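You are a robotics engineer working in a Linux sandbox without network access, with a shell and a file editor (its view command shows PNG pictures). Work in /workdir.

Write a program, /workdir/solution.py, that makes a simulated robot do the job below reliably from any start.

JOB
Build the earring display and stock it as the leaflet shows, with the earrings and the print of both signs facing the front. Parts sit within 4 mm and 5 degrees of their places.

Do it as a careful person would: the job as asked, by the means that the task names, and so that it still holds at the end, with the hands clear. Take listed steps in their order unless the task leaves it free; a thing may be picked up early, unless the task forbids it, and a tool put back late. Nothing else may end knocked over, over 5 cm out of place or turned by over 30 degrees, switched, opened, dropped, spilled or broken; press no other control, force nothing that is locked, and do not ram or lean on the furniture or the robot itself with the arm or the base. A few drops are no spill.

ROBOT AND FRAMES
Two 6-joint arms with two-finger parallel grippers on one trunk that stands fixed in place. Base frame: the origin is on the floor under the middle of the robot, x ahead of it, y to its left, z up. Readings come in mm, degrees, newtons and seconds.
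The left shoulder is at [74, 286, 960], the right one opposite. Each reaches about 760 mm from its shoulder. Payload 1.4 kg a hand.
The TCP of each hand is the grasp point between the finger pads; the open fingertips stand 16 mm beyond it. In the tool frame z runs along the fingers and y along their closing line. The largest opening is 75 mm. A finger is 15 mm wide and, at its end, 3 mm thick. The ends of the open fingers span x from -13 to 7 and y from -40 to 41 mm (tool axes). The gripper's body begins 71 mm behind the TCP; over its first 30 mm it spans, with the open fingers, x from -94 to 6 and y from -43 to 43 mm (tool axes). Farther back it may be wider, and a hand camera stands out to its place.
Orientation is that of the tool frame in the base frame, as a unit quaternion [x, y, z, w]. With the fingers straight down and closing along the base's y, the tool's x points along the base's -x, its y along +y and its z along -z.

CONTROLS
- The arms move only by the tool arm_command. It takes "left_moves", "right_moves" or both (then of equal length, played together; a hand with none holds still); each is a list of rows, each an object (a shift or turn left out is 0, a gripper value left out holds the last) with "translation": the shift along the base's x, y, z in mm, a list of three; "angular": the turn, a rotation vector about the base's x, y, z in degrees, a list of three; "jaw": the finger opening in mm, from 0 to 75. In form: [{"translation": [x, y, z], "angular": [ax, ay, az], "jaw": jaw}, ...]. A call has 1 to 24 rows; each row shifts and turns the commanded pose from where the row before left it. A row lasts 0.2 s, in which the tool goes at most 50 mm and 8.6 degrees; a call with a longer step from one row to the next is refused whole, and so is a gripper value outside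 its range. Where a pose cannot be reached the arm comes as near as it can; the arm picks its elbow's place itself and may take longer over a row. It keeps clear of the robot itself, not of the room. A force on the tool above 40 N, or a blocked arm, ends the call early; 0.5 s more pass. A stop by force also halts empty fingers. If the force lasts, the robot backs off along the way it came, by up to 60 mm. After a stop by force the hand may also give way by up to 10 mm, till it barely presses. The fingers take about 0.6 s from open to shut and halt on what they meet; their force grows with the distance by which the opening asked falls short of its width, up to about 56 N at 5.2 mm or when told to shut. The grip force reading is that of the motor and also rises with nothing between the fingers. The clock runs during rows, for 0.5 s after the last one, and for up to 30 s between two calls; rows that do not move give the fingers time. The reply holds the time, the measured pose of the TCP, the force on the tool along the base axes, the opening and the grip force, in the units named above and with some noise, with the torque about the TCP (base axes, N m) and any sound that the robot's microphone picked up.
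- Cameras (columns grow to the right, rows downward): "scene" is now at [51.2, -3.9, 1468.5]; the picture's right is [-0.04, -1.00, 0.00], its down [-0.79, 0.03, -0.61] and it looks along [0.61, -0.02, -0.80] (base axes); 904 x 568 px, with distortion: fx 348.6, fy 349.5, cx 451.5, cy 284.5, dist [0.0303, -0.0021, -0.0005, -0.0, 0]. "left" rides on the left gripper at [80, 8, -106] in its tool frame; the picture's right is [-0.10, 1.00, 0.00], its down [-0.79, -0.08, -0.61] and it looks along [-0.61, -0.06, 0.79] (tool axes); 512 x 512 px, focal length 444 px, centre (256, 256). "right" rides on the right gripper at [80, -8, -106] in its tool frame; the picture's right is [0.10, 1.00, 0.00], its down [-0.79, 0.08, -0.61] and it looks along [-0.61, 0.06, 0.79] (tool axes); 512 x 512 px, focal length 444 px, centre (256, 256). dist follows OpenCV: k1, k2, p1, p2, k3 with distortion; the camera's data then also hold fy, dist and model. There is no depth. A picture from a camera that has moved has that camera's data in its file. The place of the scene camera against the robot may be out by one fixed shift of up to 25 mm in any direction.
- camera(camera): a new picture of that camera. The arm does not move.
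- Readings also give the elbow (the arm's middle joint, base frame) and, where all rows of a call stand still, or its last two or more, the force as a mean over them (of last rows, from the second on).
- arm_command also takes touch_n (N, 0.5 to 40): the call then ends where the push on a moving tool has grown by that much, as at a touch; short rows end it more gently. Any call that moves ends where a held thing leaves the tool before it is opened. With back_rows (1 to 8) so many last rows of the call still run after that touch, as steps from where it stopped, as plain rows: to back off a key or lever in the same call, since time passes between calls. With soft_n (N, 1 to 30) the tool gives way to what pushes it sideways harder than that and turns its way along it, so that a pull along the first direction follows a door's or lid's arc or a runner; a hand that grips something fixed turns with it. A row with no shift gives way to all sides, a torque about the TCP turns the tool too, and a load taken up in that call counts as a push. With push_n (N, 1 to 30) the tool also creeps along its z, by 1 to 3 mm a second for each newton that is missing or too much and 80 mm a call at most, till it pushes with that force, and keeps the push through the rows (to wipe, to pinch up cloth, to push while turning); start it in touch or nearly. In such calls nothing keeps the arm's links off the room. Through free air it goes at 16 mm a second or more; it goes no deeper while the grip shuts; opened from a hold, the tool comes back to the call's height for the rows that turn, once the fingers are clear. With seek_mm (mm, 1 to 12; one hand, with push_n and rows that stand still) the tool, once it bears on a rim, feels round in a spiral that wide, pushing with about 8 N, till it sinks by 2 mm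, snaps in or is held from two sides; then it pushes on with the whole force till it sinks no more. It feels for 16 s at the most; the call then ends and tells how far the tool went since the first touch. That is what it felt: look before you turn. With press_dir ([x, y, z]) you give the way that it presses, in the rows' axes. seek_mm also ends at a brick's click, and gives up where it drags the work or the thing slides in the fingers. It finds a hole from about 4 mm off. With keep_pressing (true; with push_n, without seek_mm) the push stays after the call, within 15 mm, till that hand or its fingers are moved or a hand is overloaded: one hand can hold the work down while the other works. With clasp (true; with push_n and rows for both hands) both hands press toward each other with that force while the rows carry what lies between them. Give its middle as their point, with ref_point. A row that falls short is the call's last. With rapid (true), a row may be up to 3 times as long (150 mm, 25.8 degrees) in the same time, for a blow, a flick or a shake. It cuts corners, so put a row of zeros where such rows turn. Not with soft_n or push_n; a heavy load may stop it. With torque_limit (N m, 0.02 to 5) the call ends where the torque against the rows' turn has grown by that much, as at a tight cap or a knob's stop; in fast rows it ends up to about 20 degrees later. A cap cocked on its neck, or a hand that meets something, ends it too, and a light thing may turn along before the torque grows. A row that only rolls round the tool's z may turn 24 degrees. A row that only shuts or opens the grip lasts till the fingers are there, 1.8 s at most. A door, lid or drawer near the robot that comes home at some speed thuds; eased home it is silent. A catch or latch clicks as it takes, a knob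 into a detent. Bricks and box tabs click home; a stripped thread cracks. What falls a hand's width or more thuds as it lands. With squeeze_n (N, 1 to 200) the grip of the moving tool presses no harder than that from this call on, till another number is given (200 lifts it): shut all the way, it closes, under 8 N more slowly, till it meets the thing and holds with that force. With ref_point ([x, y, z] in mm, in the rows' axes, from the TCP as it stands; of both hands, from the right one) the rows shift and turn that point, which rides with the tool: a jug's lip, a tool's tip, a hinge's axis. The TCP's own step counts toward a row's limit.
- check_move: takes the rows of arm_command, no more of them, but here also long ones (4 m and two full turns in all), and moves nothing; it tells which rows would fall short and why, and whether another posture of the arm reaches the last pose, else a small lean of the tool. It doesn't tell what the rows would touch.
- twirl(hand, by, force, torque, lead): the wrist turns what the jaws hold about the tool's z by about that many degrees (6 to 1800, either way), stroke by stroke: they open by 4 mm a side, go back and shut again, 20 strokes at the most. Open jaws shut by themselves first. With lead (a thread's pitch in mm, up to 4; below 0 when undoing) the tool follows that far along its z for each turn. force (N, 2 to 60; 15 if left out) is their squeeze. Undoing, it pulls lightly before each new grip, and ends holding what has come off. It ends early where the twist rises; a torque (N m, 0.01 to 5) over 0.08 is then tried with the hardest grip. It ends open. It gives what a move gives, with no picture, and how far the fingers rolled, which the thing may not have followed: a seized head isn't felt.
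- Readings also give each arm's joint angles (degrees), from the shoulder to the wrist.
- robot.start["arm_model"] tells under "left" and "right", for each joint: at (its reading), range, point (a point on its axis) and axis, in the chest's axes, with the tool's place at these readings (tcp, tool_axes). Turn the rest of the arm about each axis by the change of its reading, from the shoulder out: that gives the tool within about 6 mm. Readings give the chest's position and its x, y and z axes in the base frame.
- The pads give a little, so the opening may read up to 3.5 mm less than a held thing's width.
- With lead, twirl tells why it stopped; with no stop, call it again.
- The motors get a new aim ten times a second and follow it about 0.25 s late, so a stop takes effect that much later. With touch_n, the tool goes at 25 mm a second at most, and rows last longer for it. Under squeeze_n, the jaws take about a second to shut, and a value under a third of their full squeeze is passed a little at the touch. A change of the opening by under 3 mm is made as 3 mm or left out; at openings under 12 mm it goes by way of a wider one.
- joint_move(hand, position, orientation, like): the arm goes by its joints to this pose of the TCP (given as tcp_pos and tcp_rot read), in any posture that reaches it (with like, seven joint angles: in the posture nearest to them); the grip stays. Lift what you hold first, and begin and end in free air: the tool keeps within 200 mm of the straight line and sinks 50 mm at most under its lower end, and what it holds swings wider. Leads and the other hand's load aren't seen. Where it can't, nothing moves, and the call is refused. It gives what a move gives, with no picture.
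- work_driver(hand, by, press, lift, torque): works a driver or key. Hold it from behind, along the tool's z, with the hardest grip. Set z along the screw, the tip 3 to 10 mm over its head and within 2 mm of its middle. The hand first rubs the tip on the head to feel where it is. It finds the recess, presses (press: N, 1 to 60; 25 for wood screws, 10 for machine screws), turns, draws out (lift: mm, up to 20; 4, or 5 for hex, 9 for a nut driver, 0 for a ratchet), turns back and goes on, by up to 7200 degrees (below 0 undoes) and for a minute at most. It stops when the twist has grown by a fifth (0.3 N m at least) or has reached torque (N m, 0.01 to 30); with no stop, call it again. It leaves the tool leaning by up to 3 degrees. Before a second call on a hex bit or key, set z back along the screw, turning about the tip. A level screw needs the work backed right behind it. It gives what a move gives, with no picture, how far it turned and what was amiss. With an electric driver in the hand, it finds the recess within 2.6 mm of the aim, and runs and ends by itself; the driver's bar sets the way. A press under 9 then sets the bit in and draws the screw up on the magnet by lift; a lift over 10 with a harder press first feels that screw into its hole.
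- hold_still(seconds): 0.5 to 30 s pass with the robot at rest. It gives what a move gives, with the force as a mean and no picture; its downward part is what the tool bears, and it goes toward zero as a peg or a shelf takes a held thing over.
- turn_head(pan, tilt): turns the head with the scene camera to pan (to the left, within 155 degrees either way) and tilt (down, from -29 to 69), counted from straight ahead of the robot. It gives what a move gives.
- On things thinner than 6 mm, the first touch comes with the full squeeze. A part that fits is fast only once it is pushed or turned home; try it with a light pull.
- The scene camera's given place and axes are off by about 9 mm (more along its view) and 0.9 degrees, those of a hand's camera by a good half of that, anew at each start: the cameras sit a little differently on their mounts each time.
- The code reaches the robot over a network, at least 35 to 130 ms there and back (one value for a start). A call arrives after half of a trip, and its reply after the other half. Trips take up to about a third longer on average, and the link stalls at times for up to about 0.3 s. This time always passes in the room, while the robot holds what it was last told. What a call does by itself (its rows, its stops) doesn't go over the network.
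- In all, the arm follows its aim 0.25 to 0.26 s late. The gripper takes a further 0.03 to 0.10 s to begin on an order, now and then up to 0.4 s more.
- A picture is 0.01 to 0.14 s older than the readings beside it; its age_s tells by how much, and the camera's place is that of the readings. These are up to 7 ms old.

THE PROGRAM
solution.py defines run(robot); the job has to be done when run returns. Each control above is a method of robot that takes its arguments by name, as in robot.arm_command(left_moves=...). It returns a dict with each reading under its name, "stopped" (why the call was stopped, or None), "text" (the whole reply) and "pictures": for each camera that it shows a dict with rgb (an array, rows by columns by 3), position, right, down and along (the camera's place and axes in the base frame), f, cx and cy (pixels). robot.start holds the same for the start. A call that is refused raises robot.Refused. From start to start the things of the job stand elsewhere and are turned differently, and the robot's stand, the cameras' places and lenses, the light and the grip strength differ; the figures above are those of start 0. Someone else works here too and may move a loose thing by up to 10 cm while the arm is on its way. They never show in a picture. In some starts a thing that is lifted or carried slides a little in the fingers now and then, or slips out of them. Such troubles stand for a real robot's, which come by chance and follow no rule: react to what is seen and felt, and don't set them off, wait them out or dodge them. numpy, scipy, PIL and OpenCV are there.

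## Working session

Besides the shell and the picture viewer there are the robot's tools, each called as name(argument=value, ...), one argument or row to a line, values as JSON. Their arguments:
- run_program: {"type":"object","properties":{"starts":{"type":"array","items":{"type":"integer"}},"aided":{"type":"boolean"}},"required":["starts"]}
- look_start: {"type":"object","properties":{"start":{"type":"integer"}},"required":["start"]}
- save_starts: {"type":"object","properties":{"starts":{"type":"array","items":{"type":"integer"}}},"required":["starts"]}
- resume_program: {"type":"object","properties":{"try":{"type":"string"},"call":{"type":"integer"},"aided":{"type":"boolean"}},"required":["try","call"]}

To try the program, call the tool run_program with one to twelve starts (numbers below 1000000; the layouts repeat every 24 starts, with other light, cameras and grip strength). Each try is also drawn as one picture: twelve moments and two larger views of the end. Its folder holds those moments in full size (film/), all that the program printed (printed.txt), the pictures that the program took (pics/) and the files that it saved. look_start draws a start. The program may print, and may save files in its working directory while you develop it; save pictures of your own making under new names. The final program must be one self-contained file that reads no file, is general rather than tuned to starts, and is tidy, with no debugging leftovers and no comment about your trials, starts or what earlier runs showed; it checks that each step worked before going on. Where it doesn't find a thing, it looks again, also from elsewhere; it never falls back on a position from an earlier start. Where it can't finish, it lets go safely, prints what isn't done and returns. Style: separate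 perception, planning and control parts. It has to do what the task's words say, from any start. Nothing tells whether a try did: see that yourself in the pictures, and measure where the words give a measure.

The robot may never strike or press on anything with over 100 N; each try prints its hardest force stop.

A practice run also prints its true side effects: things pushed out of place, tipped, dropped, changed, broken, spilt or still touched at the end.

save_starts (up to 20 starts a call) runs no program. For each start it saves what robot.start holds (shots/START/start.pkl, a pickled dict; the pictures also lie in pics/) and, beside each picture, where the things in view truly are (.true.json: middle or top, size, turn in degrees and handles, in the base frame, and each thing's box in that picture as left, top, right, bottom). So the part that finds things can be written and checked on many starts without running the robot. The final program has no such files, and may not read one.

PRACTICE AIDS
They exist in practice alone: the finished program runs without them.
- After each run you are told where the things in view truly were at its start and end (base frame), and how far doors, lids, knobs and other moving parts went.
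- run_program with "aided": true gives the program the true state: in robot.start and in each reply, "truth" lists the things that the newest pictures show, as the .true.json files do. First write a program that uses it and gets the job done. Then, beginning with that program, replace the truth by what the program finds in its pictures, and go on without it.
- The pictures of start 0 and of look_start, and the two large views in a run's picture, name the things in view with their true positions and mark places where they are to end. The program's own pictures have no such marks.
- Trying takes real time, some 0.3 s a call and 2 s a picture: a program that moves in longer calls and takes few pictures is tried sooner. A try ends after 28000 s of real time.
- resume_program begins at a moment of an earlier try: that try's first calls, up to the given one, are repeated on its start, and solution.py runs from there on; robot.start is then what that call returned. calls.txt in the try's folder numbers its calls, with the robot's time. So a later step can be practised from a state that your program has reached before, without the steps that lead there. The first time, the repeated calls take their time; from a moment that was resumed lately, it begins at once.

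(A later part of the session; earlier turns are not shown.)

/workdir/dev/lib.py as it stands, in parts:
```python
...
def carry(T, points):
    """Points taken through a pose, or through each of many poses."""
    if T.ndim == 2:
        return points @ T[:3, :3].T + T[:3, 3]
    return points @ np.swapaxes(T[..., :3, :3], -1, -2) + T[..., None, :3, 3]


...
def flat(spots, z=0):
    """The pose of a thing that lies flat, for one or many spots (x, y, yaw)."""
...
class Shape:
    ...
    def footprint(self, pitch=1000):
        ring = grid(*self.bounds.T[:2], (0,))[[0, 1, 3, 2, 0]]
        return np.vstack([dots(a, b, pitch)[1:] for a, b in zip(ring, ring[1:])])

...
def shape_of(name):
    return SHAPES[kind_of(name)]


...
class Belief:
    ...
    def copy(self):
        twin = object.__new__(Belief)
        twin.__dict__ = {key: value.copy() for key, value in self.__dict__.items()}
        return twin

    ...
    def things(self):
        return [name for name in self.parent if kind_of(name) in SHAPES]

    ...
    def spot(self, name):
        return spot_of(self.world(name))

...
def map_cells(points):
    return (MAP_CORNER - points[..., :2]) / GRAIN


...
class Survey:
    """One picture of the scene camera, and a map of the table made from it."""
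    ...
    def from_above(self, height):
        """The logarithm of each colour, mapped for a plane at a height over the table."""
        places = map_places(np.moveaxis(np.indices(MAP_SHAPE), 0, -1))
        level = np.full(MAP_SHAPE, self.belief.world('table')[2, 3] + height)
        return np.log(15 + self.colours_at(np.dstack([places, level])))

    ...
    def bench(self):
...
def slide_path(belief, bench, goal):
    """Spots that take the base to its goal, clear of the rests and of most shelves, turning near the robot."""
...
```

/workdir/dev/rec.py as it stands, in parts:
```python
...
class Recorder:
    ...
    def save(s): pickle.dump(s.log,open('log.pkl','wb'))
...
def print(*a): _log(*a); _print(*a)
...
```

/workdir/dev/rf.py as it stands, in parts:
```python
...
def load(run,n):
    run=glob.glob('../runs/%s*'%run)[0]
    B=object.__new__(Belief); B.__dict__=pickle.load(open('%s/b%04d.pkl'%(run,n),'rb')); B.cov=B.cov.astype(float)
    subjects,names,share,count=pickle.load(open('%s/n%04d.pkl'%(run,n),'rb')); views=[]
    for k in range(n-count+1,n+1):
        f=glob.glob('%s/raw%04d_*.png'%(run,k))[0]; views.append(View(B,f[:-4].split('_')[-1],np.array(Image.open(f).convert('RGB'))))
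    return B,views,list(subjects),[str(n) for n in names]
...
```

```bash
cd /workdir/dev; cat src/h_skills.py
```

```text
# ======================================================================================
# Control: looking, picking and fitting
# ======================================================================================


class Hands:
    """The two arms at work: one handles a part while the other one's camera watches."""

    def __init__(self, rig):
        self.rig, self.belief, self.arms = rig, rig.belief, rig.arms
        self.fence, self.views, self.filled, self.origin = None, [], [], {}

    def space(self, hand, **options):
        return Space(self.belief, hand, self.fence, **options)

    def park(self, hand):
        arm = self.arms[hand]
        if travel(arm.joints, PARKED[hand]) > 40:
            arm.follow(route(self.space(hand), arm.joints, PARKED[hand], arm.opening))

    def go(self, hand, q, jaw=None):
        """Takes an arm to a posture, to stand there with a given opening; the other arm makes way if need be."""
        arm = self.arms[hand]
        if jaw is not None and jaw < arm.jaw:
            self.back_out(hand)
            arm.set_jaw(jaw, squeeze=15)
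        if self.space(hand).room_to_other_arm(q[None], arm.opening)[0] < 25:
            self.park(OTHER[hand])
        try:
            path = route(self.space(hand), arm.joints, q, arm.opening)
        except NoWay:
            self.park(OTHER[hand])
            path = route(self.space(hand), arm.joints, q, arm.opening)
        arm.follow(path)
        if jaw not in (None, arm.jaw):
            arm.set_jaw(jaw)

    def look(self, cameras, *subjects, plausible=lambda belief: True, least=.35, guesses=()):
        """Corrects the belief by a picture from each camera, if they show the subjects about where expected.

        With several guesses to start from, the one that ends up matching best is taken.
        """
        names = list(dict.fromkeys(name for subject in subjects for name in steady_family(self.belief, subject)))
        self.views = views = [self.rig.view(hand) for hand in cameras]
        fits = [best_fit(guess, views, names, [*cameras, *subjects], plausible) for guess in guesses or [self.belief]]
        fit = max(fits, key=lambda fit: fit.share() + fit.share(subjects[0]))
        good = fit.share() > least and all(fit.share(name) > .25 for name in subjects if fit.expected.get(name, 0) > 10)
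        self.note(views, fit, subjects, good) #D
        if good:
            self.belief.adopt(fit.belief)
        return good

    def close_on(self, name, hand, grip):
        """Brings the open jaws round a thing, guided by the hand's camera, and shuts them."""
        arm, belief = self.arms[hand], self.belief
        tool = as_gripped(belief, name) @ grip
        jaw = choose_jaw(self.space(hand, ignore=[name], alone=True), thickness_of(name), tool)
        self.go(hand, arm.posture_for(tool @ shift(z=-STAND_OFF)), jaw)
        for _ in range(3):
            belief.loosen(belief.family(name)[0], lying(2, .8))
            for stand_off in (STAND_OFF - 8, 0):
                if belief.parent[name] in SHELVES:
                    self.lean_of(hand, name)
                if not self.look([hand], name):
                    raise Setback(f'the {name} is not where it was')
                tool = as_gripped(belief, name) @ grip @ shift(z=-stand_off)
                arm.glide(tool)
                if gap(tool, belief.world(hand))[2] > -9:
                    arm.settle(tool, tool @ shift(z=8), np.array([1.5, 1.2, 1.2, 1, 1, 1]), 3)
            self.look([hand], name)
            self.say('close', jaw, gap(grip, belief.relative(hand, name))) #D
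            if gap(grip, belief.relative(hand, name))[2] > -4 and self.grips(hand, name):
                return
            self.withdraw(hand, jaw)
        raise Setback(f'the fingers do not get round the {name}')

    def grips(self, hand, name):
        """Shuts the jaws and tells whether the thing is between them."""
        self.arms[hand].set_jaw(0)
        return max(.5, thickness_of(name) - 2.5) < self.arms[hand].opening < thickness_of(name) + 1.5

    def pick(self, name, hand, grip, lift=LIFT):
        arm, belief = self.arms[hand], self.belief
        self.close_on(name, hand, grip)
        self.origin[name] = belief.parent[name], belief.local[name]
        self.take_in_hand(name, hand)
        arm.relax()
        goal = belief.world(name)[2, 3] + lift
        while (short := goal - belief.world(name)[2, 3]) > 9:
            arm.glide(shift(z=min(short, lift)) @ belief.world(hand), 5, free=False)
            if kind_of(name) in ('side', 'shelf'):
                self.find_in_hand(name, hand)
            self.say('held', arm.opening, gap(grip, belief.relative(hand, name))) #D
            goal -= 3

    def find_in_hand(self, name, hand):
        """Sees how a large part sits between the fingers; it may have slid down a long way."""
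        for slide in (0, 10, 20):
            self.belief.allow_slide(name, 1 + slide / 5)
            if self.look([hand], name, least=.48, guesses=[self.belief.slid(name, slide)]):
                return
        if not self.look([hand], name):
            raise Setback(f'the {name} is not in the hand')

    def take_in_hand(self, name, hand):
        """The closing pads have centred the thing and turned it parallel to themselves."""
        belief = self.belief
        across = X if kind_of(name) == 'side' else Y
        local = belief.relative(name, hand)
        normal = local[:3, :3] @ across
        local = turn(np.cross(normal, Y) * np.sign(normal[1]), 1 / RAD) @ local
        local = shift(y=-local[1, 3]) @ local
        belief.put(name, hand, local, np.zeros(6))
        belief.loosen(name, np.r_[1.2 - 1.05 * across, .2 + across], inverse(local)[:3, 3])

    def watch(self, hand, seat, tools):
        """Brings the other hand's camera to where it tells most about the part over its seat."""
        watcher, postures = self.arms[OTHER[hand]], self.arms[hand].posture_for(np.array(tools))
        names = [seat.name] + steady_family(self.belief, 'base')
        later = self.belief.copy()
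        later.opening[watcher.hand] = WIDE_OPEN
        later.set_joints(hand, later.as_read(hand, postures[-1]))
        later.strain(hand, later.world(seat.name)[:3, 3])
        unsettle_display(later, self.filled, 1.5)
        later = foresee(later, hand, postures[-1], names)[0]
        space = Space(later, watcher.hand, self.fence)
        for q in postures[:-1]:
            space.avoid_other_arm(q)
        for q in ranked_views(space, seat.frame(later)[:3, 3] + Z * seat.depth, names, seat.concern)[:4]:
            with contextlib.suppress(NoWay):
                watcher.follow(route(self.space(watcher.hand), watcher.joints, q, watcher.opening))
                if watcher.jaw != WIDE_OPEN:
                    watcher.set_jaw(WIDE_OPEN)
                return
        raise Setback(f'no view of the place for the {seat.name}')

    def let_go(self, name, hand, parent):
        self.arms[hand].relax()
        self.belief.hand_over(name, parent)
        self.withdraw(hand, thickness_of(name) + JAW_PLAY)

    def withdraw(self, hand, jaw):
        arm = self.arms[hand]
        if jaw != arm.jaw:
            arm.set_jaw(jaw)
        arm.glide(way_out(self.space(hand), self.belief.world(hand), jaw), free=False)

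    def check_hold(self, hand):
        """A shelf that has left the fingers is to be sought all over the table, another part in its old slot."""
        for name in self.belief.riders(hand):
            if not self.grips(hand, name):
                print(f'The {name} has slipped out of the hand.')
                self.say('LOST', name, self.belief.world(name)[:3, 3]) #D
                if kind_of(name) == 'shelf':
                    del self.belief.parent[name]
                else:
                    self.belief.put(name, *self.origin[name], 2 * play_in_rest(name))

    def back_out(self, hand):
        """Takes a hand clear of whatever it is near; empty jaws open first."""
        arm, belief = self.arms[hand], self.belief
        space = self.space(hand, alone=True)
        for _ in range(2):
            if space.clearance(arm.joints[None], 0)[0] > 9:
                return
            if belief.riders(hand):
                tools = between(belief.world(hand), shift(z=35) @ belief.world(hand), 7)
                return arm.glide(tools[(space.reach(tools[1:]) > 3).cumprod().sum()], 4, free=False)
            self.withdraw(hand, arm.jaw)

    def set_down(self, name, hand, parent, place):
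        """Lowers the held thing gently to a place on the table or in a rest, and lets go."""
        arm, belief = self.arms[hand], self.belief

        def tool(height):
            return shift(z=height) @ belief.world(parent) @ place @ inverse(belief.local[name])

        self.go(hand, arm.posture_for(tool(30)))
        if parent != 'table':
            self.look([hand], name, parent)
            arm.settle(tool(18), tool(18) @ belief.local[name], np.array([1, .5, 2, 1, 1, 1]))
        arm.glide(tool(8), free=parent == 'table')
        arm.bear([tool(height) for height in (6, 4, 2, 0, 0, 0)], -np.outer((0, 0, 0, 1, 2, 2), Z),
                 belief.world(name)[:3, 3])
        self.let_go(name, hand, parent)
        if parent == 'table':
            belief.put(name, 'table', flat(belief.spot(name)), lying(4, 2))
        self.look([hand], name)

    def put_back(self):
        """Returns whatever the hands hold to where they took it from."""
        for hand in HANDS:
            for name in self.belief.riders(hand):
                self.set_down(name, hand, *self.origin[name])

    def draw_back(self):
        """Takes both arms out of the work and out of the scene camera's view.  They keep the parts that they carry."""
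        for hand, arm in self.arms.items():
            self.check_hold(hand)
            if arm.jaw == 0 and not self.belief.riders(hand):
                arm.set_jaw(arm.opening + JAW_PLAY)
            self.back_out(hand)
        for hand in HANDS:
            self.park(hand)

    def visit(self, hand, target, names, concern, belief=None, **distances):
        """Takes a hand's camera to a telling view of things."""
        space = Space(belief or self.belief, hand, self.fence, alone=True)
        for q in ranked_views(space, target, names, concern, **distances)[:4]:
            with contextlib.suppress(NoWay):
                return self.go(hand, q)
        raise Setback(f'no view of the {names[0]} is in reach')

    def lean_of(self, hand, card):
        """Takes a picture of a card on the display and tells how it leans."""
        if not self.look([hand], self.belief.parent[card]):
            raise Setback(f'the {self.belief.parent[card]} is not where it was')
        lean = card_lean(self.belief, self.views, card)
        self.say('      lean', card, lean, self.truth(card)) #D
        return lean


def steady_family(belief, name):
    """A thing's family without the other cards on the display, which may lean any way."""
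    return [other for other in belief.family(name) if other == name or belief.parent[other] not in SHELVES]


def unsettle_display(belief, filled, sway):
    """Allows for the play of the parts in the filled seats, and for the frame swaying sideways by so many degrees."""
    together = {}
    for name in ['base'] + belief.riders('base'):
        belief.loosen(name, SHIFTINESS[kind_of(name)])
        if kind_of(name) == 'side':
            together[name] = np.r_[0, 0, 0, Y * sway]
            belief.loosen(name, together[name] / 3)
        elif kind_of(name) in ('shelf', 'header'):
            together[name] = np.r_[X * sway * RAD * belief.local[name][2, 3], 0, 0, 0]
    belief.loosen_together(together)
    for seat in filled:
        if seat.kind != 'card':
            seat.stages()[-1].bind(belief)


PRESS = 2.5
LEAN_LIMIT = .085


class Fitting:
    """Feels a held part into its seat, one end after the other, under the eyes of both hands' cameras."""

    def __init__(self, hands, hand, seat):
        self.hands, self.belief, self.hand, self.arm, self.seat = hands, hands.belief, hand, hands.arms[hand], seat
        self.force = np.zeros(3)

    def tool_for(self, part):
        return self.seat.placed(self.belief, part) @ inverse(self.belief.local[self.seat.name])

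    def miss(self, end):
        return self.seat.miss(self.belief, end)

    def caught(self, end):
        return self.seat.caught(self.belief, end)

    def seated(self, allowed=2.5):
        return max(self.miss(end)[2] for end in (-1, 1)) < allowed

    def inspect(self, sway=1.5, slides=(0,)):
        seat, belief = self.seat, self.belief
        unsettle_display(belief, self.hands.filled, sway if seat.bridges or seat.kind == 'card' else 0)
        belief.allow_slip(seat.name, 1 if self.force.any() else .2)
        seen = self.hands.look(HANDS, seat.name, *seat.holders, plausible=seat.possible,
                               guesses=[belief.slid(seat.name, way) for way in slides])
        self.hands.say('   ', tag_of(), self.miss(seat.end), self.miss(-seat.end), gap(np.eye(4), seat.part(belief))[3:], 'lean', np.array([gap(np.eye(4), belief.local[n])[4] for n in belief.riders('base') if kind_of(n) == 'side'])) #D
        if not seen:
            raise Setback(f'the {seat.name} is not seen over its place')

    def steer(self, end, *stages):
        """Takes the part through stages of (rows, pose, force at one end), all in the seat's axes, and looks."""
        seat, belief = self.seat, self.belief
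        part, parts, forces = seat.part(belief), [], []
        for rows, next_part, next_force in stages:
            parts += list(between(part, next_part, rows))
            forces += list(np.linspace(self.force, next_force, rows + 1)[1:])
            part, self.force = next_part, next_force
        point = carry(belief.world(seat.name) @ seat.axes, seat.tip(end))
        self.arm.bear([self.tool_for(part) for part in parts], forces @ seat.frame(belief)[:3, :3].T, point)
        self.inspect()

    def run(self):
        seat, hands = self.seat, self.hands
        if not seat.holds(self.belief):
            hands.go(self.hand, self.arm.posture_for(self.tool_for(seat.approach(25))))
        hands.watch(self.hand, seat, [self.tool_for(part) for part in (seat.approach(25), np.eye(4), seat.approach(0))])
        self.belief.allow_slip(seat.name, 3)
        self.belief.allow_slide(seat.name, 3)
        self.inspect(sway=.3, slides=(0, 6, 12, -8))
        try:
            for self.seat in seat.stages():
                self.enter()
            if seat.bridges:
                self.straighten()
        except Slipped:
            if not seat.holds(self.belief):
                raise
            self.belief.allow_slide(seat.name, 6)
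        hands.let_go(seat.name, self.hand, seat.parent)
        self.verify()
        hands.filled.append(seat)

    def enter(self):
        seat = self.seat
        first, second = seat.end, -seat.end
        tried = {first: 0, second: 0}
        for presses in range(4):
            while not seat.holds(self.belief):
                end = second if self.caught(first) else first
                if tried[end] == 6:
                    self.draw_out()
                    raise Setback(f'the {seat.name} does not catch')
                if end == first or seat.bridges:
                    self.catch(end, tried[end])
                else:
                    self.level(tried[end])
                tried[end] += 1
            if not self.seated():
                self.press_home(3 + presses)
            if self.seated():
                return
        self.draw_out()
        raise Setback(f'the {seat.name} does not go home')

    def draw_out(self):
        """Lifts the part level out of its seat, so that it takes nothing along."""
        self.arm.glide(self.tool_for(shift(z=self.seat.depth + 8)), 2, free=False)

    def verify(self):
        """Looks at the part once the hand has let go of it."""
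        seat, belief, hands = self.seat, self.belief, self.hands
        if seat.kind == 'shelf':
            belief.local[seat.name] = belief.local[seat.name] @ turn(X, -seat.tilt(belief)[0])
        for _ in range(2):
            belief.loosen(seat.name, [.5, .5, 1, 1, 1, .3])
            unsettle_display(belief, hands.filled, 1.5)
            if seat.kind == 'card' and hands.look(HANDS, seat.parent):
                if card_lean(belief, hands.views, seat.name) is not None:
                    hands.say('    DONE', hands.truth(seat.name)) #D
                    return
            seen = hands.look(HANDS, seat.name, plausible=seat.possible)
            hands.say('    DONE', self.miss(seat.end), self.miss(-seat.end), gap(np.eye(4), seat.part(belief))[3:], frame_lean(belief), hands.truth(seat.name)) #D
            if seen and self.seated(3.5) and (seat.kind != 'header' or abs(frame_lean(belief)) < 1.1):
                return
        raise Setback(f'the {seat.name} does not sit right')

    def catch(self, end, attempt):
        """Sets one end down by its place and sweeps it across until it drops in."""
        seat, feels, leads = self.seat, self.seat.feels, end == self.seat.end
        sway = min(LEAN_LIMIT * (seat.ends[0][1][2] + seat.depth), 11) * X * feels
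        landing, hover, other_height = seat.landing(seat.end), seat.hover, seat.depth / 2 - 1
        if attempt and not leads:
            # The end that is in would jam if it lay much lower than this one.
            landing, hover, other_height = landing * ((1, -.5)[attempt % 2], .6, 0), 4, other_height + 2.5

        def at(place, height):
            place = seat.home(self.belief, end) + place + Z * (seat.depth + height)
            return seat.slanted(end, place, *(place[1:] + (0, seat.rise) if leads else (0, other_height)), seat.roll)

        if attempt:
            self.arm.glide(self.tool_for(at(self.miss(end) * (1, 1, 0), hover)), 3, free=False)
        self.force = 0 * Z
        self.arm.glide(self.tool_for(at(landing, hover)), 4, free=leads)
        self.inspect()
        self.steer(end, (3, at(landing, 0), 0 * Z), (3, at(landing, -1), -PRESS * Z))
        for effort in (2, 3, 3.5)[:3 if leads else 2]:
            miss = self.miss(end)
            if self.caught(end) or np.abs(miss * feels).max() > 6:
                break
            way, goal = -np.sign(miss) * feels, miss * (1 - feels) * X * (not seat.bridges)
            self.steer(end, (7, at(goal + way * (1 + sway), -1), effort * way / length(way) - PRESS * Z),
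                       (4, at(goal, -1), -PRESS * Z))

    def level(self, attempt):
        """With one corner in the slot: sinks it, slides it to the slot's end and lowers the other corner."""
        seat, end = self.seat, self.seat.end

        def at(x, z, share):
            return seat.slanted(end, np.array([x * end, 0, z]), 0, z + share * max(seat.rise, seat.depth + 4))

        self.steer(end, (3, at(-6, 3, .9), Y - Z), (3, at(-5, 1, 1), -Y - Z), (2, at(-4, 1, 1), -Z))
        along, height = 2.5 * end * X, self.miss(end)[2].clip(0, 3) + 1.5
        slide = [(4, at(1.5, height, 1), along), (3, at(1.5, height, .75), along)]
        # If that has failed before, the corner is pushed on until it is seen at the slot's end.
        for effort in (1, 1.3, 1.7) if attempt else ():
            if self.caught(end) and self.miss(end)[0] * end < -2.2:
                self.steer(end, *[(4, at(1.5, height + 1, .75), effort * along + way * Y / 2) for way in (1, -1)])
                slide = []
        self.steer(end, *slide, (3, at(1.5, 1, .5), along - Z + .7 * Y), (3, at(1, 0, .2), .7 * along - Z - .7 * Y),
                   (2, at(0, 0, 0), -2 * Z))

    def press_home(self, force):
        """With both ends caught: lowers the part level, shaking it a little."""
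        height = self.seat.part(self.belief)[2, 3]
        self.steer(0, (3, shift(z=height * .8), 0 * Z), (3, shift(z=height * .3), X + Y - force / 2 * Z),
                   (3, shift(), -X - Y - force * Z), (2, shift(), -force * Z))

    def straighten(self):
        """Brings the display's frame upright by the part in the hand."""
        seat, belief = self.seat, self.belief
        for _ in range(4):
            lean = frame_lean(belief)
            off = lean * RAD * (seat.frame(belief)[2, 3] - belief.world('base')[2, 3])
            if abs(lean) < .7 or seat.kind == 'shelf' and (abs(lean) < 1.2 or abs(off) < 2):
                return
            self.steer(0, (4, shift(x=-off) @ seat.part(belief), 0 * Z))


LEAN_ALLOWED = 4.1


class Righting:
    """Stands a leaning card up between two fingers, slowly and with no touch on the display.

    A card leans as far as its foot lets it.  Tipped right back, its foot slides to the front of the
    slot; brought forward from there, it comes to rest upright against the slot's front wall.
    """

    def __init__(self, hands, card, hand, fork):
        self.hands, self.belief, self.card, self.hand, self.fork = hands, hands.belief, card, hand, fork
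        self.arm, self.slant = hands.arms[hand], FORK_DEPTH * abs(fork[2, 1])

    def place(self):
        return self.belief.world(self.belief.parent[self.card]) @ upright(self.belief, self.card)

    def lean(self):
        return self.hands.lean_of(self.hand, self.card)

    def offset(self):
        """How far behind the upright card's top the middle between the fingers lies."""
        top = SHAPES['card'].size[2] - FORK_DEPTH / 2
        return carry(inverse(self.place()) @ self.belief.world(self.hand) @ inverse(self.fork), top * Z)[1]

    def forced(self, way):
        """The least lean to one side that the opposite finger forces; at the top, a millimetre makes a degree."""
        return way * self.offset() - (self.arm.opening - self.slant - thickness_of(self.card)) / 2

    def set_gap(self, width):
        self.arm.set_jaw(width + self.slant, squeeze=5)

    def creep(self, back):
        self.arm.creep(back * self.place()[:3, 1])

    def straddle(self):
        above = shift(z=STAND_OFF) @ self.place() @ self.fork
        self.hands.go(self.hand, self.arm.posture_for(above), FORK_OPEN + self.slant)
        unsettle_display(self.belief, self.hands.filled, .5)
        for height in (FORK_DEPTH + 7, 0):
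            self.lean()
            tool = shift(z=height) @ self.place() @ self.fork
            self.arm.glide(tool, 4)
            self.arm.settle(tool, tool @ shift(z=TIP), np.array([5, 1.5, 2.5, 3, 3, 2]), 4)
            self.arm.relax()

    def close_in(self, lean):
        """Narrows the fingers round the card's top without touching it."""
        for _ in range(4):
            miss = -.88 * lean - self.offset()
            if abs(miss) < .5:
                break
            self.creep(miss)
            lean = self.lean() or lean
        self.set_gap(FORK_NARROW)

    def push(self, way, goal, blind_goal):
        """Pushes the card's top to the back (1) or the front (-1) until it leans to that side by the goal."""
        for _ in range(14):
            lean = self.lean()
            self.hands.say('      pushed', self.forced(way)) #D
            if self.forced(way) > blind_goal if lean is None else max(self.forced(way), -way * lean) > goal:
                return
            self.creep(way * np.clip(goal - 3.5 - self.forced(way), 1, 3.5))

    def run(self):
        self.straddle()
        for attempt in range(3):
            lean = self.lean()
            if lean is not None and abs(lean) < LEAN_ALLOWED or lean is None and attempt:
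                break
            self.close_in(lean or 0)
            self.push(1, 4.5, 3.2)
            self.push(-1, -1 + .5 * attempt, -1 + .5 * attempt)
            self.hands.rig.wait(2.5)
            self.set_gap(FORK_OPEN)
            self.hands.say('      open') #D
        self.arm.glide(shift(z=STAND_OFF) @ self.belief.world(self.hand), 4)


def frame_lean(belief):
    return np.mean([gap(np.eye(4), belief.local[name])[4] for name in SIDES if belief.parent[name] == 'base'])
```

```bash
cd /workdir/dev; cat rec.py rf.py; ls /workdir/runs/ | tail -12; ls /workdir/runs/038_start25 | head -30; cat /workdir/runs/038_start25/say.txt | cut -c1-220 | head -40
```

```text
import base64,zlib
class Recorder:
    def __init__(s,robot,n=0): s.r=robot; s.start=robot.start; s.Refused=robot.Refused; s.log=[]; s.n=n; s.truth=robot.start.get('truth'); s.t=robot.start.get('time',0)
    def __getattr__(s,name):
        def call(**kw):
            r=getattr(s.r,name)(**kw); s.n+=1; s.t=r.get('time',s.t)
            if r.get('truth') is not None: s.truth=r['truth']
            for c,p in r.get('pictures',{}).items(): cv2.imwrite('raw%04d_%s.png'%(s.n,c),np.ascontiguousarray(p['rgb'][:,:,::-1]))
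            s.log.append((s.n,name,kw,{k:({c:{a:b for a,b in p.items() if a!='rgb'} for c,p in v.items()} if k=='pictures' else v) for k,v in r.items()})); return r
        return call
    def save(s): pickle.dump(s.log,open('log.pkl','wb'))
def true_of(rob,kind): return [(t['centre'],t['yaw'],t['tilt']) for k,t in truth_list(rob.truth) if k==kind]
def fmt(a): return ' '.join(('%.2f'%x if isinstance(x,float) else np.array2string(x,precision=1,separator=',').replace(' ','') if isinstance(x,np.ndarray) else str(x)) for x in a)
_LOG=open('say.txt','w'); _print=print
def _log(*a): _print(*a,file=_LOG,flush=True)
def print(*a): _log(*a); _print(*a)
def _say(self,*a): _log(self.rig.robot.n,fmt(a))
def _note(self,views,fit,subjects,good):
    n=self.rig.robot.n; t='%.2f s%.1f %s %s'%(fit.share(),fit.surprise,' '.join('%s=%.2f/%d'%(k,fit.share(k),fit.expected.get(k,0)) for k in subjects),'' if good else 'BAD')
    (not good) and _log(n,'  look',t); cv2.imwrite('fit%04d.jpg'%n,np.hstack([draw_fit(v,[fit],1.5,'%d %s %s'%(n,v.camera,t)) for v in views])[:,:,::-1]); pickle.dump(dict(self.belief.__dict__,cov=self.belief.cov.astype(np.float32)),open('b%04d.pkl'%n,'wb')); pickle.dump((subjects,list(fit.expected),fit.share(),len(views)),open('n%04d.pkl'%n,'wb'))
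Hands.say=_say; Hands.note=_note
def _truth(self,name):
    rob=self.rig.robot; c=[t for k,t in truth_list(rob.truth or []) if k==kind_of(name)]
    if not c: return '-'
    p=carry(self.belief.world(name),shape_of(name).middle); t=min(c,key=lambda t:length(p-t['centre']))
    return 'T%s/%d/%d'%(str([int(v) for v in t['centre']]).replace(' ',''),t['yaw'],t['tilt']) if length(p-t['centre'])<30 else '-'
Hands.truth=_truth
def _snote(self,name,best,spots): _log('   search',name,'%.2f'%best.share() if best else None,best.belief.spot(name).round() if best else '')
Survey.note=_snote
_run=run
def run(robot):
    robot=Recorder(robot)
    try: _run(robot)
    finally: robot.save(); _log('end t=%.0f'%robot.t)
from lib import *
import glob
from PIL import Image
def load(run,n):
    run=glob.glob('../runs/%s*'%run)[0]
    B=object.__new__(Belief); B.__dict__=pickle.load(open('%s/b%04d.pkl'%(run,n),'rb')); B.cov=B.cov.astype(float)
    subjects,names,share,count=pickle.load(open('%s/n%04d.pkl'%(run,n),'rb')); views=[]
    for k in range(n-count+1,n+1):
        f=glob.glob('%s/raw%04d_*.png'%(run,k))[0]; views.append(View(B,f[:-4].split('_')[-1],np.array(Image.open(f).convert('RGB'))))
    return B,views,list(subjects),[str(n) for n in names]
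if __name__=='__main__':
    B,views,subjects,names=load(sys.argv[1],int(sys.argv[2])); ims=[]
    print([B.spread(n,views[0].frame) for n in subjects])
    for k in (1,1,2,4):
        b=B.copy(); b.cov=b.cov*k*k; t=time.time(); f=best_fit(b,views,names); print(k,'%.2f %.1f %.2fs'%(f.share(),f.surprise,time.time()-t),[gap(B.relative(n,views[0].frame),f.belief.relative(n,views[0].frame)) for n in subjects]); ims+=[draw_fit(v,[f],1) for v in views]
    save_sheet(ims,4)
035_start47
036_start24
036_start40
036_start41
036_start56
037_start24
037_start41
038_start25
038_start30
038_start34
038_start35
038_start41
b0012.pkl
b0021.pkl
calls.txt
film
film.png
fit0012.jpg
fit0021.jpg
log.pkl
n0012.pkl
n0021.pkl
pics
printed.txt
raw0004_scene.png
raw0007_left.png
raw0009_left.png
raw0011_left.png
raw0012_left.png
raw0016_right.png
raw0018_right.png
raw0020_right.png
raw0021_right.png
raw0024_scene.png
raw0026_scene.png
raw0028_scene.png
raw0030_scene.png
raw0032_scene.png
raw0034_scene.png
raw0036_scene.png
raw0038_scene.png
raw0040_scene.png
   search card rest 0.66 [ 586. -318.  -88.]
   search side rest 0.71 [677. 258. -70.]
   search base 0.79 [ 649.  -25. -109.]
   search shelf 1 0.78 [450. 269.  88.]
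   search shelf 2 0.78 [432.  -1.  98.]
   search shelf 3 0.76 [522. 342.  84.]
12 calibrated left [0.2,-0.3,-0.6,-2.,-0.6,0.8] [0.2,-1.6,7.3,-0.2,-0.3,0.]
21 calibrated right [-0.6,1.1,-1.2,2.4,-2.3,-1.2] [-1.1,1.3,5.7,0.5,-0.,0.3]
22 WORKPLACE [639.9,-46.9,-110.6] [415.,-55.,-90.] 33
Trying again: no place to put the shelf 2 aside.
24 WORKPLACE [639.9,-46.9,-110.6] [415.,-55.,-90.] 33
Trying again: no place to put the shelf 2 aside.
26 WORKPLACE [639.9,-46.9,-110.6] [415.,-55.,-90.] 31
Trying again: no place to put the shelf 2 aside.
28 WORKPLACE [639.9,-46.9,-110.6] [415.,-55.,-90.] 33
Trying again: no place to put the shelf 2 aside.
30 WORKPLACE [639.9,-46.9,-110.6] [415.,-55.,-90.] 33
Trying again: no place to put the shelf 2 aside.
32 WORKPLACE [639.9,-46.9,-110.6] [415.,-55.,-90.] 32
Trying again: no place to put the shelf 2 aside.
34 WORKPLACE [639.9,-46.9,-110.6] [415.,-55.,-90.] 34
Trying again: no place to put the shelf 2 aside.
36 WORKPLACE [639.9,-46.9,-110.6] [415.,-55.,-90.] 33
Trying again: no place to put the shelf 2 aside.
38 WORKPLACE [639.9,-46.9,-110.6] [415.,-55.,-90.] 33
Trying again: no place to put the shelf 2 aside.
40 WORKPLACE [639.9,-46.9,-110.6] [415.,-55.,-90.] 33
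Trying again: no place to put the shelf 2 aside.
42 WORKPLACE [639.9,-46.9,-110.6] [415.,-55.,-90.] 33
Trying again: no place to put the shelf 2 aside.
44 WORKPLACE [639.9,-46.9,-110.6] [415.,-55.,-90.] 33
Giving up: no place to put the shelf 2 aside.  Not done: base, side 1, side 2, shelf 1, shelf 2, shelf 3, card 1, card 2, card 3, card 4, card 5, card 6, price, header, card rest, upright cards.
end t=152
```

```bash
cd /workdir/dev; cat > bn.py <<'E'
from lib import *
import rf,glob
from PIL import Image
def survey_of(run,n_b,n_scene):
    run_dir=glob.glob('../runs/%s*'%run)[0]
    B=object.__new__(Belief); B.__dict__=pickle.load(open('%s/b%04d.pkl'%(run_dir,n_b),'rb')); B.cov=B.cov.astype(float)
    log=pickle.load(open(run_dir+'/log.pkl','rb'))
    r=[x for x in log if x[0]==n_scene][0][3]; p=dict(r['pictures']['scene']); p['rgb']=np.array(Image.open('%s/raw%04d_scene.png'%(run_dir,n_scene)).convert('RGB'))
    return B,Survey(B,p)
def draw_bench(B,S,bench,path=None,spots=(),name='shelf 1'):
    im=(np.exp(S.from_above(0))-15).clip(0,255).astype(np.uint8).copy()
    im[bench.free<1]=(255,0,0)
    def poly(n,sp,c):
        pts=map_cells(carry(flat(sp),shape_of(n).footprint())); cv2.polylines(im,[cv2.convexHull(pts[:,::-1].astype(np.int32))],True,c,1)
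    for n in B.things():
        if B.parent[n]=='table': poly(n,B.spot(n),(0,255,0))
    if path is not None:
        for sp in path[::-6]: poly('base',sp,(0,0,255))
    for sp in spots: poly(name,sp,(255,255,0))
    for y in (bench.left,bench.right): cv2.line(im,(int((700-y)/2),0),(int((700-y)/2),349),(255,0,255),1)
    cv2.line(im,(0,int((900-bench.front)/2)),(699,int((900-bench.front)/2)),(255,0,255),1)
    return im
if __name__=='__main__':
    B,S=survey_of('038_start25',21,4); bench=S.bench(); print(bench.front,bench.left,bench.right)
    path=slide_path(B,bench,np.array([415.,-55,-90]))
    Image.fromarray(cv2.resize(draw_bench(B,S,bench,path),None,fx=2,fy=2)).save('bench25.png')
E
python3 bn.py; cat fake.py | head -80; cat lay.py; cat all.sh
```

```text
382.0 458.51216248377773 -462.1908843325346
# kinematic dry run of the planning on the stored layouts
from lay import *
import lib
class FakeBench:
    def __init__(s,B,e,r):
        P=np.vstack([carry(B.world(n),grid(*shape_of(n).bounds.T)) for n in B.things()]); (_,right,_),(back,left,_)=P.min(0),P.max(0)
        s.b=Bench(e,back,max(left+25,r+965),right,740,np.zeros(MAP_SHAPE,bool)|(np.arange(700)<(700-r-985)/2)); 
class FakeRobot:
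    def __init__(s): s.start=None
def make(s):
    B,e,r=belief_of(s); B.local['base']=shift(*eval(os.environ.get('DX','0,0')))@B.local['base']; rig=object.__new__(Rig); rig.belief=B; rig.robot=FakeRobot(); rig.grip_force={h:50. for h in HANDS}; rig.tool_reading={}
    for h in HANDS:
        B.offset[h]=RANDOM.normal(0,1,6)*JOINT_OFFSET_SPREAD*.8; B.read[h]=B.as_read(h,PARKED[h]); rig.tool_reading[h]=np.eye(4)
        B.put(h+' arm',None,np.eye(4),JOINT_OFFSET_SPREAD/5); B.put(h+' camera',h,MOUNT[h],MOUNT_SPREAD/10)
    rig.arms={h:Arm(rig,h) for h in HANDS}
    job=object.__new__(Job); job.rig=rig; job.belief=B; job.hands=Hands(rig); job.sliding=Sliding(job.hands); job.bench=FakeBench(B,e,r).b; job.hands.fence=job.bench.fence; job.drawn=False; job.rest_home=None
    return job
LOG=[]
def put_joints(a,q):
    sl=joint_slack(a.belief.as_read(a.hand,np.array(q))).min(); a.belief.read[a.hand]=a.belief.as_read(a.hand,q[-1]); a.belief.read[a.hand]+=q[-1]-a.joints
    if sl<0: LOG.append('LIMIT%s%.0f'%(a.hand[0],sl))
Arm.move=lambda a,q,free=True:put_joints(a,q)
Arm.bear=lambda a,t,l,p:put_joints(a,a.posture_for(np.array(t)))
Arm.relax=lambda a:None
def set_jaw(a,j,squeeze=200): a.jaw=j; a.belief.opening[a.hand]=j if j else {31.:26.5}.get(a.opening,0)
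def grips(H,h,n): H.arms[h].jaw=0; H.belief.opening[h]=thickness_of(n); return True
Hands.grips=grips
Arm.set_jaw=set_jaw
def look(H,cams,*subjects,**k):
    B=H.belief; names=list(dict.fromkeys(n for s in subjects for n in steady_family(B,s)))
    for h in cams:
        B2,c=foresee(B,h,B.true_joints(h),names); B.cov=B2.cov
        if c<15: LOG.append('fewdots%d'%c)
    return True
Hands.look=look; Hands.truth=lambda *a:''
def say(H,*a):
    if a[0] in('INSTALL','STAND','DRAW'): LOG.append('%s%s:%s%.0f'%(a[0][0] if a[0][0]!='I' else '',a[1][:2],a[2][0],a[3]))
    if a[0] in('RIM','PUSH'): LOG.append('%s%s%d'%(a[0],a[1][0],a[2]))
    if a[0] in('PARK','STAGE'): LOG.append(a[0])
    if a[0]=='WORKPLACE': LOG.append(str(a[2].round().astype(int)))
Hands.say=say; lib.card_lean=lambda *a:6.; Rig.wait=lambda *a:0; Arm.creep=lambda a,w:a.glide(pose(w)@a.belief.world(a.hand))
def catch(F,end,attempt): F.arm.glide(F.tool_for(F.seat.approach(7))); F.arm.glide(F.tool_for(np.eye(4)))
Fitting.catch=catch
for s in [int(a) for a in sys.argv[1:]]:
    LOG.clear(); t=time.time(); job=make(s); B=job.belief; col=dict(zip(CARDS,'teal white pink teal pink white'.split()))
    try:
        job.place_base(seats_in_order(B,col))
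        job.seats=seats_in_order(B,col)
        for seat in job.seats: job.install(seat)
        job.return_rest(); job.leaning_cards()
        for c in CARDS: B.local[c]=upright(B,c,6)
        for c in CARDS: job.stand_up(c)
        for h in HANDS: job.hands.park(h)
    except Setback as e: LOG.append('FAIL '+str(e)); pickle.dump((B.__dict__,job.bench),open('/tmp/fail%d.pkl'%s,'wb'))
    print(s,' '.join(LOG),'t%.0f'%(time.time()-t),flush=True)
from lib import *
LAY=pickle.load(open('layouts.pkl','rb'))
def belief_of(s):
    B=Belief()
    for h in HANDS: B.read[h]=np.array([20*SIGN[h],-10,100,70,0,0.]); B.opening[h]=75
    T=LAY[s]; from_truth(B,T)
    if 'side rest' not in B.parent:
        B.put('side rest','table',flat((740,270,-90)),lying(1,1))
        for n,r,l in SUPPLY[:2]: B.put(n,r,l,np.zeros(6))
    fan=[t['centre'] for t in T if 'fan van' in t['name']]; fan=fan[0] if fan else {8:(537,-616),13:(437,-766),18:(437,-666),21:(487,-716),1:(537,-716),3:(537,-716)}[s]
    return B,fan[0]-157,fan[1]+216
def top(B,edge,right,k=.42,extra=()):
    im=np.full((int(720*k),int(1000*k),3),255,np.uint8); px=lambda P:np.c_[(right+1000-P[:,1]-20)*k,(edge+620-P[:,0])*k].astype(np.int32)
    cv2.polylines(im,[px(np.array([[edge,right+1100],[edge,right],[1100,right]]))],False,(0,0,0),1)
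    for h in HANDS: cv2.circle(im,tuple(px(ROOT[h][None])[0].tolist()),int(531*k),(200,200,255),1)
    for n,T,c in [(n,B.world(n),(0,120,0)) for n in B.things()]+list(extra):
        s=SHAPES[kind_of(n)]; P=carry(T,grid(*s.bounds.T[:2],(0,))[[0,1,3,2]]); cv2.polylines(im,[px(P)],True,c,1)
        if n=='base': cv2.polylines(im,[px(carry(T,np.array([[-26,-80,0],[26,-80,0.]])))],False,c,2)
    return im
if __name__=='__main__':
    ims=[]
    for s in range(24):
        B,e,r=belief_of(s); im=top(B,e,r); cv2.putText(im,str(s),(5,20),0,.6,(255,0,0),2); ims.append(im)
    save_sheet(ims,4)
export OMP_NUM_THREADS=1 OPENBLAS_NUM_THREADS=1
n=$#; a=(); b=(); i=0; for s in "$@"; do if (( i%2 )); then b+=($s); else a+=($s); fi; i=$((i+1)); done
python3 fake.py ${a[@]} > /tmp/a.txt 2>&1 & python3 fake.py ${b[@]} > /tmp/b.txt 2>&1; wait; cat /tmp/a.txt /tmp/b.txt | sort -n
```

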